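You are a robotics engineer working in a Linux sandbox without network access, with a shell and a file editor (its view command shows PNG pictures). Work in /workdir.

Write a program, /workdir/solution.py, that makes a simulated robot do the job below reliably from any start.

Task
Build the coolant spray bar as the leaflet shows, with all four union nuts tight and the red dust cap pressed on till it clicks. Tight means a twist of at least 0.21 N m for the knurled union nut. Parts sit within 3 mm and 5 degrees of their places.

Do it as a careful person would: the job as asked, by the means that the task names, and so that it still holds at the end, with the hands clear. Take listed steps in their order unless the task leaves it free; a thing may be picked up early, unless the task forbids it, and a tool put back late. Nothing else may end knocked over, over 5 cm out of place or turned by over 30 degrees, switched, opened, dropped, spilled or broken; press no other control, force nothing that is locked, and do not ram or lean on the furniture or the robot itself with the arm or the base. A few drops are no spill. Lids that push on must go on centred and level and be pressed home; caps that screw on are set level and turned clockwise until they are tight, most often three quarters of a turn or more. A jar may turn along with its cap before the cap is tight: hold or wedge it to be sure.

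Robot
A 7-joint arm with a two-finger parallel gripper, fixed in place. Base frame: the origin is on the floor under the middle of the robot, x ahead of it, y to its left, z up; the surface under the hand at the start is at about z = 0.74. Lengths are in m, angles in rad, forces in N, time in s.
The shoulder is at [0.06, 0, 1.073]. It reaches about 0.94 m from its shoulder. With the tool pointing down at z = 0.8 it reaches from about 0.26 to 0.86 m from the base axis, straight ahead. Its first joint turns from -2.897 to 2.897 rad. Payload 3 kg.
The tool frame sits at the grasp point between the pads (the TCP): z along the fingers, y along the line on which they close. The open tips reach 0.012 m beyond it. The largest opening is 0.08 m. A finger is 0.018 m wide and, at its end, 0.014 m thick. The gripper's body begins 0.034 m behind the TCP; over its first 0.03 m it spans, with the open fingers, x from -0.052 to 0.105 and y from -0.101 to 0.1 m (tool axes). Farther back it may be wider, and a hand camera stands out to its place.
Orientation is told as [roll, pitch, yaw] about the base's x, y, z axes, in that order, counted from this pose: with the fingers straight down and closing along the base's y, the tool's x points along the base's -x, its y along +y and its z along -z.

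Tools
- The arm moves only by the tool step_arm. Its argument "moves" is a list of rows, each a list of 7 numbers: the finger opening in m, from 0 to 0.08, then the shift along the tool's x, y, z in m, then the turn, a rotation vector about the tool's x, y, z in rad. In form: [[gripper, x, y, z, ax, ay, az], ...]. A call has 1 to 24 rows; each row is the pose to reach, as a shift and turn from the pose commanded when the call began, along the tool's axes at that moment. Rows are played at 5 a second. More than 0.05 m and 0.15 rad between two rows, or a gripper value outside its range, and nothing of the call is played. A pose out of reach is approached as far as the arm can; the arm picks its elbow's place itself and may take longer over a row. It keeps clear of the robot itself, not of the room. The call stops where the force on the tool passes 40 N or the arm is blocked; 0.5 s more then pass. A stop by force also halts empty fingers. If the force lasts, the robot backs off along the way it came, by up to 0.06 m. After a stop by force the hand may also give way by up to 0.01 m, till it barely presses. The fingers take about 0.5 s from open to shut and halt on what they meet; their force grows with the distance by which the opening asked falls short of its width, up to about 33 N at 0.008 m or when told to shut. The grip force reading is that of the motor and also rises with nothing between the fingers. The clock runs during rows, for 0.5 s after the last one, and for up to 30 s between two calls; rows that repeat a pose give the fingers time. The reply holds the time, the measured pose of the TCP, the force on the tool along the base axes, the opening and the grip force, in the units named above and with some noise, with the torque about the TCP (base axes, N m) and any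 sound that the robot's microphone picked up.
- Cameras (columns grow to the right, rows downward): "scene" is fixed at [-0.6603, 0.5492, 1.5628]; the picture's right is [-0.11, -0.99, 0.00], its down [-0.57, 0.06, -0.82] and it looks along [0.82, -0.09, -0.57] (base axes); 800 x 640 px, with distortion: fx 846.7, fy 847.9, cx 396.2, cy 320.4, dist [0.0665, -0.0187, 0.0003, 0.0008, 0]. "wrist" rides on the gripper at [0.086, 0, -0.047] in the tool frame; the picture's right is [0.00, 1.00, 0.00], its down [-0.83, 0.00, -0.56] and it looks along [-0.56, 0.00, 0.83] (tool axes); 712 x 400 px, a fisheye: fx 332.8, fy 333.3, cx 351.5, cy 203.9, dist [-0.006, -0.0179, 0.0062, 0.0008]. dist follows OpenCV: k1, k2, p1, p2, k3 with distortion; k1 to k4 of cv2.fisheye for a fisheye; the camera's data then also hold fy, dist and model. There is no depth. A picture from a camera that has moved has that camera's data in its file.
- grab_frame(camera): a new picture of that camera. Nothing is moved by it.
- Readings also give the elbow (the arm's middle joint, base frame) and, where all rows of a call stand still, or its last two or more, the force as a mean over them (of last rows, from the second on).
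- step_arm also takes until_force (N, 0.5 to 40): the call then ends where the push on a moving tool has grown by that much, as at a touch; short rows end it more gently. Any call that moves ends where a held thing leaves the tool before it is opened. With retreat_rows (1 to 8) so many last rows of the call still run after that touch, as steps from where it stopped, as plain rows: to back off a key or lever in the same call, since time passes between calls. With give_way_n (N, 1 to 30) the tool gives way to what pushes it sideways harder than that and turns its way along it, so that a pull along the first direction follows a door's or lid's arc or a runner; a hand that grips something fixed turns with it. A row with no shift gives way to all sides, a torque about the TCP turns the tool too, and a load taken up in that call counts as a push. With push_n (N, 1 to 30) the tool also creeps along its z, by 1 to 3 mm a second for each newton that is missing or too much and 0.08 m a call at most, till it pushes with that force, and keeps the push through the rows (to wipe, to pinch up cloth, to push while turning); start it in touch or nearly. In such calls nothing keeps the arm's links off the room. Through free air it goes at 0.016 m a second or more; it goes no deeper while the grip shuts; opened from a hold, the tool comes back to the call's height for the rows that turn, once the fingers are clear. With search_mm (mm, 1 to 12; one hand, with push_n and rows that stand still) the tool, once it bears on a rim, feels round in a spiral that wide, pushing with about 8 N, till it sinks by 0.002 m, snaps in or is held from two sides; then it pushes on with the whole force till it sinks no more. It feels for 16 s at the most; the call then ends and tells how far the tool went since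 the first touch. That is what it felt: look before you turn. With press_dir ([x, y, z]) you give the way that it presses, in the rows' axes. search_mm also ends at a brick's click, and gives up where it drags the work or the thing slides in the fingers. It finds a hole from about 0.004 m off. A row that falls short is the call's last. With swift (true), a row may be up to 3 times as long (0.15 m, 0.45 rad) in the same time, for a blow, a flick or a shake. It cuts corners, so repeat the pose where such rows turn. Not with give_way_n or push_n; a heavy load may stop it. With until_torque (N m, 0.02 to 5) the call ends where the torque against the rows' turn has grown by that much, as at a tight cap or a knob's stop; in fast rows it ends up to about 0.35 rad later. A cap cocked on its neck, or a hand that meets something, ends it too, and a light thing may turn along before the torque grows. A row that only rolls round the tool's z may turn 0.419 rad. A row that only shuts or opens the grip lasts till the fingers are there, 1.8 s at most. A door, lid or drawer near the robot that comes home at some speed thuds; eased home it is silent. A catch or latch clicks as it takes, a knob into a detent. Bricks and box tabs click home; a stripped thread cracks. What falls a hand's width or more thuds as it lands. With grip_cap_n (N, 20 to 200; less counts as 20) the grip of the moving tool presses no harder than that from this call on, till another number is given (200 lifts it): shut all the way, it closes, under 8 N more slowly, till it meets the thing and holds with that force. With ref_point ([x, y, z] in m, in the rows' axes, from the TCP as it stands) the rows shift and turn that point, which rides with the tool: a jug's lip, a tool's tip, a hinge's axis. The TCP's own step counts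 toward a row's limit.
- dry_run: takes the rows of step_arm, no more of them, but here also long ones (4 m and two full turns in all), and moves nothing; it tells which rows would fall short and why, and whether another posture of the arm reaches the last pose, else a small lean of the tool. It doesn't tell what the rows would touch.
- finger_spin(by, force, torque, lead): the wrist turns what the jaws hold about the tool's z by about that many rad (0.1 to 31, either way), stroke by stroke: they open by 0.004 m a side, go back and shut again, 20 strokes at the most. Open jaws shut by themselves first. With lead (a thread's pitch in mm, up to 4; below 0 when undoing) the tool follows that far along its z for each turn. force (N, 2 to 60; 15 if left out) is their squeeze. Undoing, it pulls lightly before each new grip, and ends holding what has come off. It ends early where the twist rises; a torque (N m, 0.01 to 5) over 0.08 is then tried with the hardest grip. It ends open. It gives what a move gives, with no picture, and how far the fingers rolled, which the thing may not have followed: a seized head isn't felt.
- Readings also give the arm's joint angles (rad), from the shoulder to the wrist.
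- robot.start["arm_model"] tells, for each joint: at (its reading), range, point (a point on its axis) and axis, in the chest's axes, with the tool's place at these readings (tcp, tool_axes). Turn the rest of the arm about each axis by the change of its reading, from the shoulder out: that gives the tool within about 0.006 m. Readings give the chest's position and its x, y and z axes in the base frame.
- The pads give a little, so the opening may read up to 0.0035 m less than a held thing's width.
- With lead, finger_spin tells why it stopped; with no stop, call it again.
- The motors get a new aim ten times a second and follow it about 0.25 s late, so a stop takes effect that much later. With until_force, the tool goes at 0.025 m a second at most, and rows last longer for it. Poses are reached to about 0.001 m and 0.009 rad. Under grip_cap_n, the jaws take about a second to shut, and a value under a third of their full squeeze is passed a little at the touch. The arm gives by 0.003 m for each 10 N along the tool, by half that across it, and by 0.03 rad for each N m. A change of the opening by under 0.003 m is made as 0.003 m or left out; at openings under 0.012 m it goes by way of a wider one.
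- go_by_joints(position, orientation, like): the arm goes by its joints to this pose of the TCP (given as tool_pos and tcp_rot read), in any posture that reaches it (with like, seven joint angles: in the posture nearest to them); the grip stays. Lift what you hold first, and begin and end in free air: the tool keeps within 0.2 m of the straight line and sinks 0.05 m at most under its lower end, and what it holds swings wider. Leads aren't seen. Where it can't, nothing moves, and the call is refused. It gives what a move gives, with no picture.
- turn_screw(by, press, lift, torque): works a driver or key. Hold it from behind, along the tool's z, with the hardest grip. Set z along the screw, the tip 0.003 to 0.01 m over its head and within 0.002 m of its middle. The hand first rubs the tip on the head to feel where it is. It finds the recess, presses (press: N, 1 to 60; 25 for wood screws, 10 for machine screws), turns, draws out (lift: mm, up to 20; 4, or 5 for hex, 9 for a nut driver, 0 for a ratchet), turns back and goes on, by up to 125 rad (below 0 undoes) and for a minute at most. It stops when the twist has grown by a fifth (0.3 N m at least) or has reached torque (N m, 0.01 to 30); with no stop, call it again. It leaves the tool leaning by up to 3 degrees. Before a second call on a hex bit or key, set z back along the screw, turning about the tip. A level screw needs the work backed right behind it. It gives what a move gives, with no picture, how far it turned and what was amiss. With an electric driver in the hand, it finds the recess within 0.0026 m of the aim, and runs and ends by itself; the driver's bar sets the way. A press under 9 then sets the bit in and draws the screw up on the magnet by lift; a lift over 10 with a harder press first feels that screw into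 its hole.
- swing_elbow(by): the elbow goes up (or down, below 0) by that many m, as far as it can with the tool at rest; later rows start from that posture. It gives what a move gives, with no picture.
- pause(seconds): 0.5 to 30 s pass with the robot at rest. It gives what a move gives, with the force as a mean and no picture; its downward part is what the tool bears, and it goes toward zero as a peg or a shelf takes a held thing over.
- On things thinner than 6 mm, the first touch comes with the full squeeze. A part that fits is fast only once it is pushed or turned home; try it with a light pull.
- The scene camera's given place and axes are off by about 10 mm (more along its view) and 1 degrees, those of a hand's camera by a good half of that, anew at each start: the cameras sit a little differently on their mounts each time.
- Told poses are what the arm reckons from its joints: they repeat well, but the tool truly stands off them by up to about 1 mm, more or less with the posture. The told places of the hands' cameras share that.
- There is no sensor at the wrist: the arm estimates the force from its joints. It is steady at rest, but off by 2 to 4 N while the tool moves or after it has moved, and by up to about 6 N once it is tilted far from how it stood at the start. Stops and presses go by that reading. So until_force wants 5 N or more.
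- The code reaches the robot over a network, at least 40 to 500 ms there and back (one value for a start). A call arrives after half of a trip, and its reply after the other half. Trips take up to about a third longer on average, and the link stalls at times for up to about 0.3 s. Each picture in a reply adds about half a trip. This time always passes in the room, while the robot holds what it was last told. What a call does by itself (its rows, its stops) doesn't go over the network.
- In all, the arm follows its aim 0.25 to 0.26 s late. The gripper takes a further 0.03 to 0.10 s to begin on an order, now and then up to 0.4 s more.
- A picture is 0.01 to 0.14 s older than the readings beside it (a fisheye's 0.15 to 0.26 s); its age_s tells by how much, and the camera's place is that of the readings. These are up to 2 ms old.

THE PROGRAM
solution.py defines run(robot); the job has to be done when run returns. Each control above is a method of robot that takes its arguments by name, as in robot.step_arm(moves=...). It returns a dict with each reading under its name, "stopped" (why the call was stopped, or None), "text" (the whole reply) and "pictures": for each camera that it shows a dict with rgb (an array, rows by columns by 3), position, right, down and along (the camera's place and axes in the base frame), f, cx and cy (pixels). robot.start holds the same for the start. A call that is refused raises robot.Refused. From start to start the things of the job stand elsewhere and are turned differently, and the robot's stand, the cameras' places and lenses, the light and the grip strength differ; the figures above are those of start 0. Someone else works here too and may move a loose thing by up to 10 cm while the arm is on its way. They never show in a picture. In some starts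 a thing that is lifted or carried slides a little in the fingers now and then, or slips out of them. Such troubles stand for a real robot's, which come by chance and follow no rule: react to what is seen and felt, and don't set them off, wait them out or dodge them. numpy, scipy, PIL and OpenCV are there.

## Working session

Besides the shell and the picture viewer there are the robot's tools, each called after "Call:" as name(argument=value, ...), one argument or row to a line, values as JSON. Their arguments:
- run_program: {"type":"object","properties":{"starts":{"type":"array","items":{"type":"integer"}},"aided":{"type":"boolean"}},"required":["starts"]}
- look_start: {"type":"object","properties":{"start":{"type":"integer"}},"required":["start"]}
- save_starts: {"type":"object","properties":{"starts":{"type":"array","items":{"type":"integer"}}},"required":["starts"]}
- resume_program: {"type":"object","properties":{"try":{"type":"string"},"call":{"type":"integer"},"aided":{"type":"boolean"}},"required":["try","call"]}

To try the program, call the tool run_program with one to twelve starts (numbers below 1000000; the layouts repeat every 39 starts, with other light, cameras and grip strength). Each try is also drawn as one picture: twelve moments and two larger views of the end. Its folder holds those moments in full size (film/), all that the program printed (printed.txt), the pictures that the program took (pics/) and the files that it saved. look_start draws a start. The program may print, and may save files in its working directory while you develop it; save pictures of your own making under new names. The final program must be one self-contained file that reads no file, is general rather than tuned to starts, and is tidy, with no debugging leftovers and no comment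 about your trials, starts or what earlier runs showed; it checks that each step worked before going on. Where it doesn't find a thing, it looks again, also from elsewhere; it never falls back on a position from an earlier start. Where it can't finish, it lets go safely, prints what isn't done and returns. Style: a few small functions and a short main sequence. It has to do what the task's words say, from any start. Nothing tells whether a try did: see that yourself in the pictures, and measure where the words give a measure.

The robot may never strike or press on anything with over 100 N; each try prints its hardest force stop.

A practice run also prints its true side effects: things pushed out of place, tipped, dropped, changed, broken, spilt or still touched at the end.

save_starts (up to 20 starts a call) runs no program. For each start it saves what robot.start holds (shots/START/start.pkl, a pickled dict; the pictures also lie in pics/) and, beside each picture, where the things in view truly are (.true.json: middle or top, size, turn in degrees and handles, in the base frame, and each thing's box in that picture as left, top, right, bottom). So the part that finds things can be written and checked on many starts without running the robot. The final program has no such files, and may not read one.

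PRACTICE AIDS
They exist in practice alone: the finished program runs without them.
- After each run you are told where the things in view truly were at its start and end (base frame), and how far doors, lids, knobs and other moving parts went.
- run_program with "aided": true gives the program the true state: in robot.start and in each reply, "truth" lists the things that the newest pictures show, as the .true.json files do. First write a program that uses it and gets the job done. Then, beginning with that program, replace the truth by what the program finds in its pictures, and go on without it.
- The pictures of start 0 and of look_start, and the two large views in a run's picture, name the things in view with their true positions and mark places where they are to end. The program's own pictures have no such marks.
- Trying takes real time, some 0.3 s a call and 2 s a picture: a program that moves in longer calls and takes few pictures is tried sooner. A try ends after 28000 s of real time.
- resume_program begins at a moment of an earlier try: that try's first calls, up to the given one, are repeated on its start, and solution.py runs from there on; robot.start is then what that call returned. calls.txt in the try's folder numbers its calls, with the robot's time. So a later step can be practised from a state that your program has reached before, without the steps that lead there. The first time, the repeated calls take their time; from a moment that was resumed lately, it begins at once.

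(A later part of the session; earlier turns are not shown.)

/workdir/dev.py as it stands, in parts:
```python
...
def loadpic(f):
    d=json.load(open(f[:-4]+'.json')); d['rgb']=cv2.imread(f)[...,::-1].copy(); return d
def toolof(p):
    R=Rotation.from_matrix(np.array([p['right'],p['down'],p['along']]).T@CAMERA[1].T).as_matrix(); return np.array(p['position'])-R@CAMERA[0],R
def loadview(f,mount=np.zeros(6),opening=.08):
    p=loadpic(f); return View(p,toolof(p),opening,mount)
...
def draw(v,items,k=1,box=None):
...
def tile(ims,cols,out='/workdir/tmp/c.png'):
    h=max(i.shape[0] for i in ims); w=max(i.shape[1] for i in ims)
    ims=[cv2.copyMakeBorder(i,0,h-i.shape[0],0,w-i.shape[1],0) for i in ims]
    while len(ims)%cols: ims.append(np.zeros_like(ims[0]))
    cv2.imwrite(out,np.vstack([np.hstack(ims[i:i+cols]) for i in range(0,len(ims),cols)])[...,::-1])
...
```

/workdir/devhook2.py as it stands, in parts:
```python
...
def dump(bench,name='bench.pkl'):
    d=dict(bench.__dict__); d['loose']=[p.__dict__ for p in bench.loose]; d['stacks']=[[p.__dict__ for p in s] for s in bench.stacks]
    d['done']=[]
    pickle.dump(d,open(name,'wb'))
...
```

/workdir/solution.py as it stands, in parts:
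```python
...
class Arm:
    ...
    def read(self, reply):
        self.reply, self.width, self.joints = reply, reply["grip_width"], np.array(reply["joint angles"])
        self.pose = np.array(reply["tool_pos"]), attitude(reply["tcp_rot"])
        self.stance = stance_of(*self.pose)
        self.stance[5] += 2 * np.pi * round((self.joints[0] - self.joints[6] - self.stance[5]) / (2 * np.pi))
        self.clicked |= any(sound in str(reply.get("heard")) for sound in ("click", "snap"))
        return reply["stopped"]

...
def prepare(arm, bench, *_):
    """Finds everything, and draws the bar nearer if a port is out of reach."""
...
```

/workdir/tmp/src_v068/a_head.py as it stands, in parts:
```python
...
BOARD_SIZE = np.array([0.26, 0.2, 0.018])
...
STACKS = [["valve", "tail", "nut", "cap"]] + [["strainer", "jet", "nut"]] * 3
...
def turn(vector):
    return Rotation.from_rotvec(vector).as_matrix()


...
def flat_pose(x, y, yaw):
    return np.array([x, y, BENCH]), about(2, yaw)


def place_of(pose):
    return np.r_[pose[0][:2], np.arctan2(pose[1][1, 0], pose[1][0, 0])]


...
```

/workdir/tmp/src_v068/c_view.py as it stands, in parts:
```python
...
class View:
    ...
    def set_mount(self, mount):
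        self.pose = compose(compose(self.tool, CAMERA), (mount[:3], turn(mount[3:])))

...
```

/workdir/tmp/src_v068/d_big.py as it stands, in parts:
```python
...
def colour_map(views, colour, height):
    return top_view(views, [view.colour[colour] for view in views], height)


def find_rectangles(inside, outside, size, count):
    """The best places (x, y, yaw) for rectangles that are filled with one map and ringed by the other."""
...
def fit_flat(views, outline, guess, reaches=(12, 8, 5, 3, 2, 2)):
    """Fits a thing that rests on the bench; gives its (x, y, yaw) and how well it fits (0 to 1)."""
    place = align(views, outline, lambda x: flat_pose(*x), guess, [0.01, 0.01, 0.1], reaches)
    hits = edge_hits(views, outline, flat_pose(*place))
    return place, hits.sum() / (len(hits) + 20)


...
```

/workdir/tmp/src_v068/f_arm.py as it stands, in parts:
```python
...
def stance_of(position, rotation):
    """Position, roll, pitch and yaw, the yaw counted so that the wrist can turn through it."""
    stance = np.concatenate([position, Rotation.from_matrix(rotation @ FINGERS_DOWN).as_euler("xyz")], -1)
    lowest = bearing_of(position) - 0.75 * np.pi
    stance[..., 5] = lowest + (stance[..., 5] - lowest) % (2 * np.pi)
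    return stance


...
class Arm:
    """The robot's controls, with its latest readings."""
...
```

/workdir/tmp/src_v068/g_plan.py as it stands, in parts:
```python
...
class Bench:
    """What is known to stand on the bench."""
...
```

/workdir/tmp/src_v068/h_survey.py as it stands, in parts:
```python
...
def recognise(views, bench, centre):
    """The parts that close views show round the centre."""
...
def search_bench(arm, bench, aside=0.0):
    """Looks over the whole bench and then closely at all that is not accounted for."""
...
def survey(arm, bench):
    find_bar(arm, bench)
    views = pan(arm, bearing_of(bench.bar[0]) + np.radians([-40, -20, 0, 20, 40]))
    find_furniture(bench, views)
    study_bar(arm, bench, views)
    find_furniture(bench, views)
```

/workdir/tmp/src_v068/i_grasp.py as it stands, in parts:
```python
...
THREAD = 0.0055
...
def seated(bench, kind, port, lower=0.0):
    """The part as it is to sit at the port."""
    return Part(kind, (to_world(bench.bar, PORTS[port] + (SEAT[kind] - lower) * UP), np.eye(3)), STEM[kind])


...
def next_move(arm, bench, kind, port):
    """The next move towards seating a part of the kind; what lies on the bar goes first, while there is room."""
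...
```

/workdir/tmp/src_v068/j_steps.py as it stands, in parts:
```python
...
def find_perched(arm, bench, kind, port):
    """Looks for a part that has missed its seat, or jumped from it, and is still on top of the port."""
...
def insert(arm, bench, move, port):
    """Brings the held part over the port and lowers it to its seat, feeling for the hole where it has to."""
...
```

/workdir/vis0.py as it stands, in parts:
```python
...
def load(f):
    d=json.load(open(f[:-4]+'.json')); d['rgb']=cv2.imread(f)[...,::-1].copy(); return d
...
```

View /workdir/tmp/c.png

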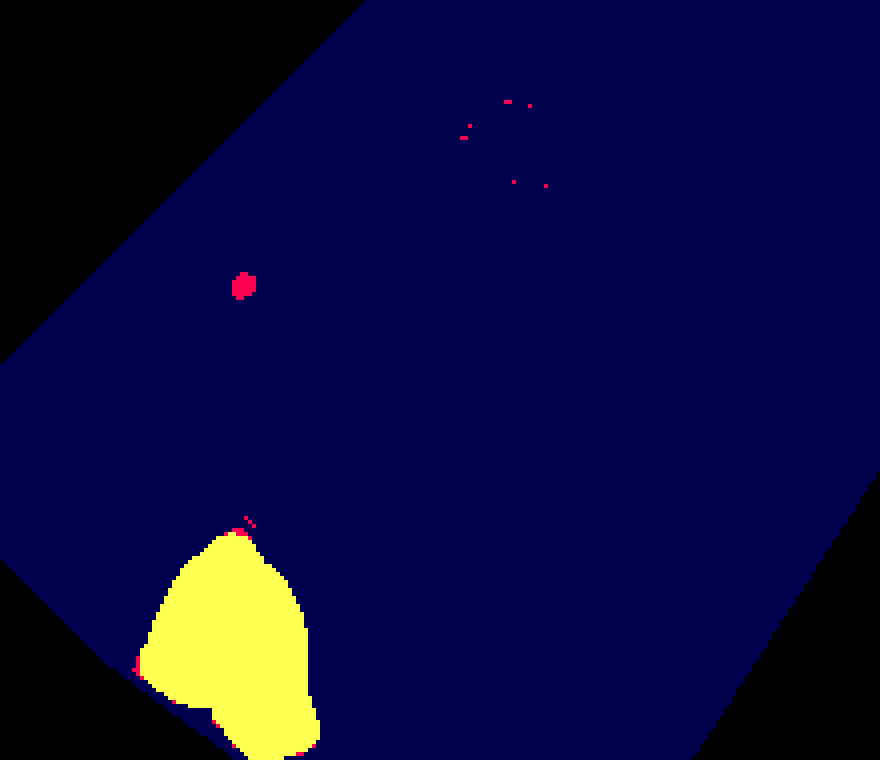

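Call:
save_starts(
  starts=[156],
)

```text
shots/156: start.pkl, pics/000_scene.true.json, pics/000_wrist.true.json
```

```bash
cd /workdir && sed -n '1115,1124p' runs/068_start156/calls.txt | tr '\n' ';'; cat > tmp/t49.py <<'EOF'
import sys; sys.path.insert(0,'/workdir')
from dev import *
import types, dev
d='runs/068_start156'
num=lambda f:int(os.path.basename(f).split('_')[0])
F=sorted(glob.glob(d+'/pics/*_wrist.png'),key=num)[1:]
st=pickle.load(open('shots/156/start.pkl','rb')); arm=Arm(types.SimpleNamespace(start=st)); b=Bench(); it=iter(F)
dev.pan=lambda arm,bearings,*a:[loadview(next(it),arm.mount) for _ in bearings]
dev.look_at=lambda arm,*a:loadview(next(it),arm.mount)
survey(arm,b); print(place_of(b.bar),arm.mount,[place_of(x) for x in b.boards],place_of(b.leaflet))
for port,stack in enumerate(STACKS):
    b.stacks[port]=[seated(b,k,port,THREAD*(k=='nut')) for k in stack[:3]]
W=[loadview(f,arm.mount) for f in F if num(f) in (1114,1118)]
b.loose=recognise(W,b,np.array([.584,.2])); print([(q.kind,q.middle,q.axis,round(q.fit,2),q.floor) for q in b.loose])
pickle.dump((b.bar,b.boards,b.leaflet,b.top,[(p.kind,p.pose,p.sunk,p.fit) for p in b.loose]),open('tmp/b156b.pkl','wb'))
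print(next_move(arm,b,'cap',0))
EOF
time python3 tmp/t49.py 2>&1 | cut -c1-900
```

```text
1115 2166.7 s grab_frame;1116 2173.6 s step_arm;1117 2174.7 s pause;1118 2174.7 s grab_frame;1119 2179.9 s step_arm;1120 2180.9 s swing_elbow;1121 2181.9 s pause;1122 2182.0 s grab_frame;1123 2196.7 s step_arm;1124 2199.3 s step_arm;[0.4372 0.447  1.4391] [ 0.001  -0.0021 -0.0101 -0.0007  0.0021 -0.0022] [array([0.2552, 0.6762, 2.355 ]), array([0.6841, 0.2596, 2.2934])] [ 0.5974  0.6165 -0.6709]
[('cap', array([0.5872, 0.204 , 0.749 ]), array([0., 0., 1.]), np.float64(0.39), np.float64(0.74))]
Move(part=Part(kind='cap', pose=(array([0.5872, 0.204 , 0.74  ]), array([[ 1.    , -0.0001,  0.    ],
       [ 0.0001,  1.    ,  0.    ],
       [ 0.    ,  0.    ,  1.    ]])), sunk=0, fit=np.float64(0.39403909964601114), evidence=np.float64(33.95725507003201)), width=0.016, pick=array([0.5836, 0.2004, 0.7575, 0.    , 0.1396, 0.7854]), place=array([0.4207, 0.3598, 0.843 , 0.    , 0.1396, 0.    ]), floor=None)
real	0m52.452s
user	0m52.031s
sys	0m0.367s
```

```bash
cd /workdir && cat > tmp/t50.py <<'EOF'
import sys; sys.path.insert(0,'/workdir')
from dev import *
import types, dev
d='runs/068_start156'
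num=lambda f:int(os.path.basename(f).split('_')[0])
F=sorted(glob.glob(d+'/pics/*_wrist.png'),key=num)[1:]
print([(num(f),*np.round(toolof(loadpic(f))[0],2).tolist()) for f in F if 960<num(f)<1060 or 1110<num(f)<1140 or num(f)>1420])
st=pickle.load(open('shots/156/start.pkl','rb')); arm=Arm(types.SimpleNamespace(start=st)); b=Bench()
arm.mount=np.array([ 0.001,-0.0021,-0.0101,-0.0007,0.0021,-0.0022])
b.bar,b.boards,b.leaflet,b.top,parts=pickle.load(open('tmp/b156b.pkl','rb'))
for port,stack in enumerate(STACKS):
    b.stacks[port]=[seated(b,k,port,THREAD*(k=='nut')) for k in stack[:3]]
it=iter([f for f in F if num(f)>1054])
def nxt():
    f=next(it); v=loadview(f,arm.mount); arm.pose=v.tool; arm.stance=stance_of(*v.tool); print(num(f),end=' '); return v
dev.pan=lambda arm,bearings,*a:[nxt() for _ in bearings]
dev.look_at=lambda arm,*a:nxt()
find_perched(arm,b,'cap',0); print('perched',[(q.kind,q.middle,round(q.fit,2)) for q in b.loose])
search_bench(arm,b); print([(q.kind,q.middle,q.axis,round(q.fit,2),q.floor) for q in b.loose])
t=time.time(); m=next_move(arm,b,'cap',0); print(m and (m.pick,m.place,m.floor),time.time()-t)
EOF
time python3 tmp/t50.py 2>&1 | cut -c1-1200; sed -n '975,1012p' runs/068_start156/calls.txt | tr '\n' ';'
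```

```text
[(990, 0.45, 0.53, 0.85), (994, 0.4, 0.38, 0.9), (997, 0.41, 0.35, 0.9), (1003, 0.47, 0.07, 1.05), (1006, 0.42, 0.21, 1.05), (1009, 0.33, 0.32, 1.05), (1012, 0.2, 0.39, 1.05), (1016, 0.06, 0.42, 1.05), (1020, 0.06, 0.66, 1.05), (1023, 0.29, 0.62, 1.05), (1026, 0.49, 0.5, 1.05), (1029, 0.63, 0.33, 1.05), (1032, 0.71, 0.11, 1.05), (1035, 0.44, 0.45, 0.92), (1040, 0.51, 0.42, 0.9), (1043, 0.43, 0.45, 0.92), (1047, 0.5, 0.5, 0.9), (1050, 0.58, 0.2, 0.85), (1054, 0.58, 0.2, 0.84), (1058, 0.44, 0.38, 0.9), (1111, 0.43, 0.44, 0.92), (1114, 0.58, 0.2, 0.84), (1118, 0.59, 0.2, 0.85), (1121, 0.82, 0.21, 0.84), (1125, 0.82, 0.2, 0.85), (1130, 0.43, 0.33, 0.9), (1133, 0.42, 0.35, 0.9), (1139, 0.47, 0.07, 1.05), (1423, 0.43, 0.44, 0.92), (1427, 0.59, 0.2, 0.83), (1430, 0.59, 0.2, 0.83), (1433, 0.82, 0.21, 0.85), (1436, 0.82, 0.21, 0.85)]
1058 1062 perched []
1068 1071 1074 1077 1081 1084 1087 1090 1093 1096 1099 1103 1107 1111 1114 1118 [('cap', array([0.5872, 0.204 , 0.749 ]), array([0., 0., 1.]), np.float64(0.39), np.float64(0.74))]
(array([0.5836, 0.2005, 0.7575, 0.    , 0.1396, 0.7854]), array([0.4232, 0.3554, 0.843 , 0.    , 0.1396, 1.0472]), None) 0.7342879772186279
975 1932.3 s pause;976 1932.3 s grab_frame;977 1935.1 s step_arm;978 1936.1 s pause;979 1936.2 s grab_frame;980 1939.3 s step_arm;981 1940.3 s swing_elbow;982 1941.4 s pause;983 1941.5 s grab_frame;984 1946.5 s step_arm;985 1947.6 s pause;986 1947.6 s grab_frame;987 1950.9 s step_arm;988 1953.9 s step_arm;989 1954.9 s pause;990 1955.0 s grab_frame;991 1970.3 s step_arm;992 1973.0 s step_arm;993 1974.0 s pause;994 1974.0 s grab_frame;995 1979.2 s step_arm;996 1980.2 s pause;997 1980.3 s grab_frame;998 1983.0 s step_arm;999 1984.6 s step_arm;1000 1988.0 s step_arm;1001 1991.1 s step_arm;1002 1992.2 s pause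;1003 1992.2 s grab_frame;1004 1994.2 s step_arm;1005 1995.3 s pause;1006 1995.3 s grab_frame;1007 1997.4 s step_arm;1008 1998.4 s pause;1009 1998.5 s grab_frame;1010 2000.5 s step_arm;1011 2001.6 s pause;1012 2001.6 s grab_frame;real	0m8.574s
user	0m8.520s
sys	0m0.299s
```

```bash
cd /workdir && cat > tmp/t51.py <<'EOF'
import sys; sys.path.insert(0,'/workdir')
from dev import *
d='runs/068_start156'
num=lambda f:int(os.path.basename(f).split('_')[0])
F=sorted(glob.glob(d+'/pics/*_wrist.png'),key=num)[1:]
m=np.array([ 0.001,-0.0021,-0.0101,-0.0007,0.0021,-0.0022]); rng=np.random.default_rng(0)
P=[loadview(f,m) for f in F[3:8]]; T=[v.tool for v in P]
for k in range(7):
    for v,t in zip(P,T):
        v.tool=(t[0]+rng.normal(0,2e-4,3)*(k>0), turn(rng.normal(0,1e-3,3)*(k>0))@t[1]); v.set_mount(m)
    dark, green = (colour_map(P, c, BOARD_SIZE[2]) for c in ("dark", "green"))
    G=find_rectangles(dark, green, BOARD_SIZE, 4)
    if k==0: print(np.round(G,3))
    print([(np.round(x,3).tolist(),round(float(q),2)) for x,q in (fit_flat(P,board_outline,g) for g in G)])
v=P[0]; v=max(P,key=lambda v:-np.linalg.norm(v.pose[0][:2]-[.5,.2]))
tile([draw(v,[(board_outline,flat_pose(.6841,.2596,2.2934))],2)],1)
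EOF
python3 tmp/t51.py
```

```text
[[ 0.256  0.672  2.356]
 [ 0.68   0.26   2.304]
 [ 0.044  0.976  0.785]
 [-0.068  0.86   0.838]]
[([0.255, 0.676, 2.355], 0.83), ([0.684, 0.26, 2.293], 0.78), ([0.064, 0.999, 0.768], 0.14), ([-0.066, 0.872, 0.763], 0.22)]
[([0.255, 0.676, 2.356], 0.83), ([0.685, 0.26, 2.294], 0.77), ([0.063, 1.001, 0.77], 0.14), ([-0.065, 0.873, 0.781], 0.21)]
[([0.255, 0.676, 2.356], 0.79), ([0.685, 0.26, 2.294], 0.79), ([0.066, 0.998, 0.77], 0.14), ([-0.067, 0.87, 0.753], 0.22)]
[([0.255, 0.676, 2.356], 0.78), ([0.684, 0.26, 2.295], 0.77), ([0.065, 0.997, 0.767], 0.13), ([-0.067, 0.871, 0.755], 0.22)]
[([0.255, 0.677, 2.355], 0.79), ([0.684, 0.26, 2.294], 0.76), ([0.065, 0.998, 0.773], 0.18), ([-0.064, 0.87, 0.782], 0.27)]
[([0.255, 0.676, 2.354], 0.76), ([0.684, 0.26, 2.294], 0.74), ([0.066, 0.997, 0.767], 0.16), ([-0.064, 0.869, 0.778], 0.25)]
[([0.256, 0.676, 2.355], 0.81), ([0.685, 0.26, 2.294], 0.77), ([0.065, 0.998, 0.772], 0.15), ([-0.063, 0.871, 0.779], 0.23)]
```

View /workdir/tmp/c.png

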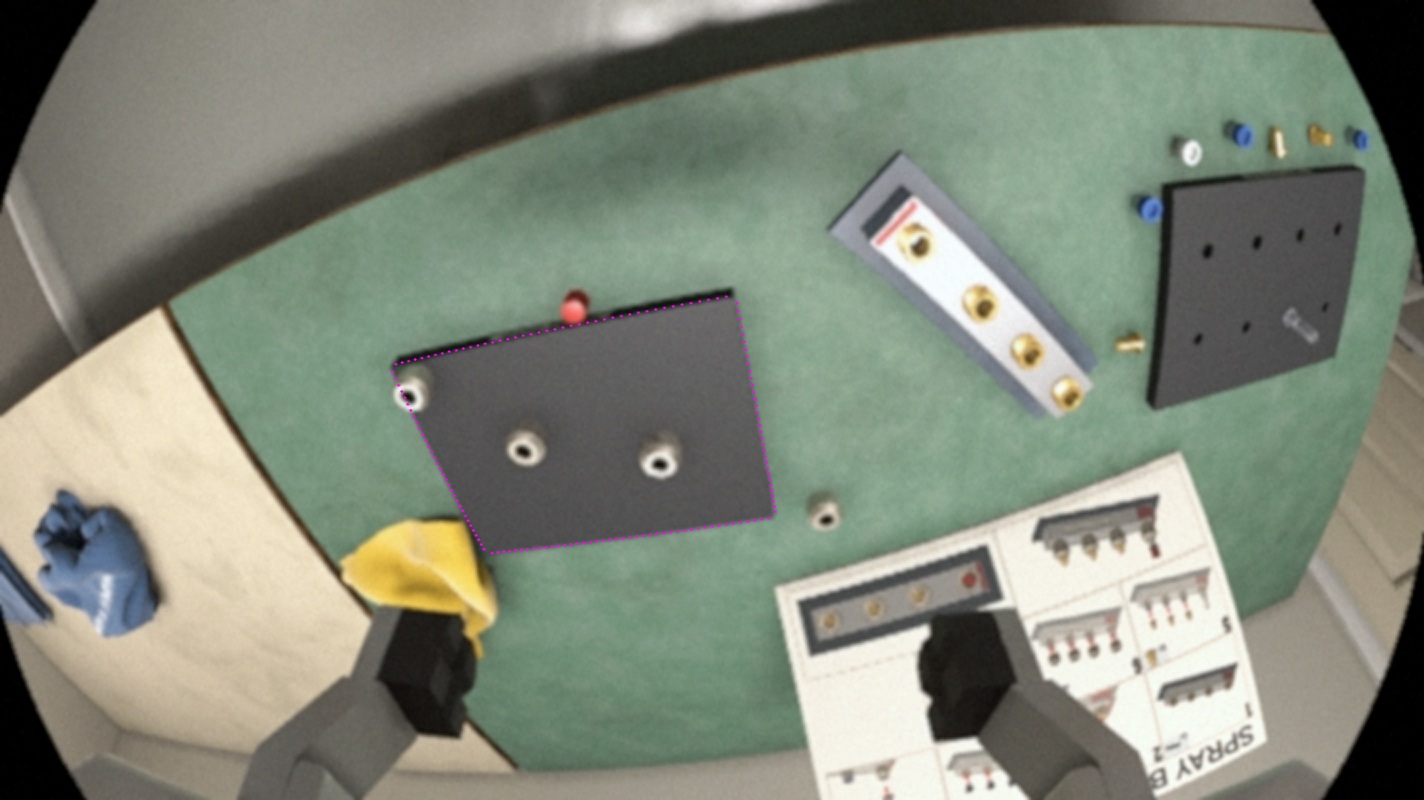

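```bash
cd /workdir && cat > tmp/probe_tail.py <<'EOF'

def run(robot):
    import pickle
    np.set_printoptions(precision=4, suppress=True, linewidth=200)
    arm, b = Arm(robot), Bench()
    prepare(arm, b)
    print(place_of(b.bar), arm.mount, [place_of(x) for x in b.boards], place_of(b.leaflet))
    for q in b.loose: print(q.kind, q.middle, q.axis, round(q.fit, 2), q.floor)
    pickle.dump((b.bar, b.boards, b.leaflet, b.top, b.clutter, [(p.kind, p.pose, p.sunk, p.fit) for p in b.loose]), open("state.pkl", "wb"))
    b.loose = [q for q in b.loose if q.kind == "cap"]
    for port, stack in enumerate(STACKS):
        b.stacks[port] = [seated(b, k, port, THREAD * (k == "nut")) for k in stack[:3]]
    m = next_move(arm, b, "cap", 0)
    print("move", m and (m.pick, m.place, m.floor))
EOF
cat src/*.py tmp/probe_tail.py > solution.py
```

```text
(no output)
```

Call:
run_program(
  starts=[156],
  aided=true,
)

```text
start 156: the program ran to its end; ended at 303 s after 166 calls; force stops 0; side effects: none; picture: runs/070_start156/film.png
truly, at the start (base frame, m): spray bar body middle [0.437, 0.448, 0.766], turned 83.0 degrees; white check valve middle [0.245, 0.507, 0.751], turned -48.0 degrees; steel hose tail middle [0.258, 0.725, 0.776], turned 130.0 degrees; blue strainer middle [0.197, 0.543, 0.751], turned 112.0 degrees; brass spray jet middle [0.389, 0.588, 0.747], turned -150.0 degrees; blue strainer middle [0.081, 0.67, 0.751], turned -108.0 degrees; brass spray jet middle [0.121, 0.627, 0.752], turned 176.0 degrees; blue strainer middle [0.301, 0.508, 0.751], turned -49.0 degrees; brass spray jet middle [0.166, 0.588, 0.747], turned -37.0 degrees; knurled union nut middle [0.655, 0.309, 0.769], turned -52.0 degrees; knurled union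 nut middle [0.696, 0.217, 0.769], turned -175.0 degrees; knurled union nut middle [0.652, 0.461, 0.751], turned 127.0 degrees; knurled union nut middle [0.695, 0.123, 0.769], turned -27.0 degrees; red dust cap middle [0.587, 0.205, 0.749], turned -157.0 degrees; black parts board middle [0.255, 0.679, 0.749], turned -45.0 degrees
truly, at the end (base frame, m): spray bar body middle [0.437, 0.448, 0.766], turned 83.0 degrees; white check valve middle [0.245, 0.507, 0.751], turned -48.0 degrees; steel hose tail middle [0.258, 0.725, 0.776], turned 130.0 degrees; blue strainer middle [0.197, 0.543, 0.751], turned 112.0 degrees; brass spray jet middle [0.389, 0.588, 0.747], turned -150.0 degrees; blue strainer middle [0.081, 0.67, 0.751], turned -108.0 degrees; brass spray jet middle [0.121, 0.627, 0.752], turned 176.0 degrees; blue strainer middle [0.301, 0.508, 0.751], turned -49.0 degrees; brass spray jet middle [0.166, 0.588, 0.747], turned -37.0 degrees; knurled union nut middle [0.655, 0.309, 0.769], turned -52.0 degrees; knurled union nut middle [0.696, 0.217, 0.769], turned -175.0 degrees; knurled union nut middle [0.652, 0.461, 0.751], turned 127.0 degrees; knurled union nut middle [0.714, 0.178, 0.769], turned -30.0 degrees; red dust cap middle [0.587, 0.205, 0.749], turned -157.0 degrees; black parts board middle [0.255, 0.679, 0.749], turned -45.0 degrees
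[0.4368 0.4479 1.44  ] [ 0.001  -0.0009 -0.0108  0.0012  0.002  -0.0022] [array([0.2545, 0.6776, 2.3554]), array([0.6842, 0.2606, 2.294 ])] [ 0.5972  0.6179 -0.6704]
strainer [0.0812 0.6701 0.751 ] [0. 0. 1.] 0.61 0.74
jet [0.1212 0.627  0.7522] [0. 0. 1.] 0.58 0.74
jet [0.1659 0.5884 0.7476] [-0.6857 -0.6975 -0.2079] 0.41 0.74
strainer [0.1969 0.5425 0.751 ] [0. 0. 1.] 0.6 0.74
tail [0.258  0.7247 0.7755] [0. 0. 1.] 0.58 0.758
strainer [0.3012 0.5075 0.751 ] [0. 0. 1.] 0.65 0.74
valve [0.2451 0.507  0.751 ] [0. 0. 1.] 0.6 0.74
jet [0.389  0.5876 0.7476] [ 0.7245 -0.6572 -0.2079] 0.49 0.74
nut [0.6519 0.4608 0.7515] [0. 0. 1.] 0.59 0.7399999997913838
nut [0.6544 0.309  0.7695] [0. 0. 1.] 0.59 0.758
cap [0.586  0.2047 0.749 ] [0. 0. 1.] 0.46 0.74
nut [0.714  0.1776 0.7695] [0. 0. 1.] 0.64 0.758
nut [0.6958 0.2169 0.7695] [0. 0. 1.] 0.66 0.758
move (array([0.5825, 0.2012, 0.7575, 0.    , 0.1396, 0.7854]), array([0.4203, 0.3606, 0.8437, 0.    , 0.1396, 0.    ]), None)
```

```bash
cd /workdir && cp tmp/solution_v068.py solution.py
```

```text
(no output)
```

```bash
cd /workdir && cmp solution.py runs/068_start145/solution.py && echo "solution.py is the version run in batch 068" && python3 -c "import ast;ast.parse(open('solution.py').read())" && grep -nE "open\(|pickle|truth|imwrite" solution.py; wc -l solution.py
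```

```text
solution.py is the version run in batch 068
1728 solution.py
```

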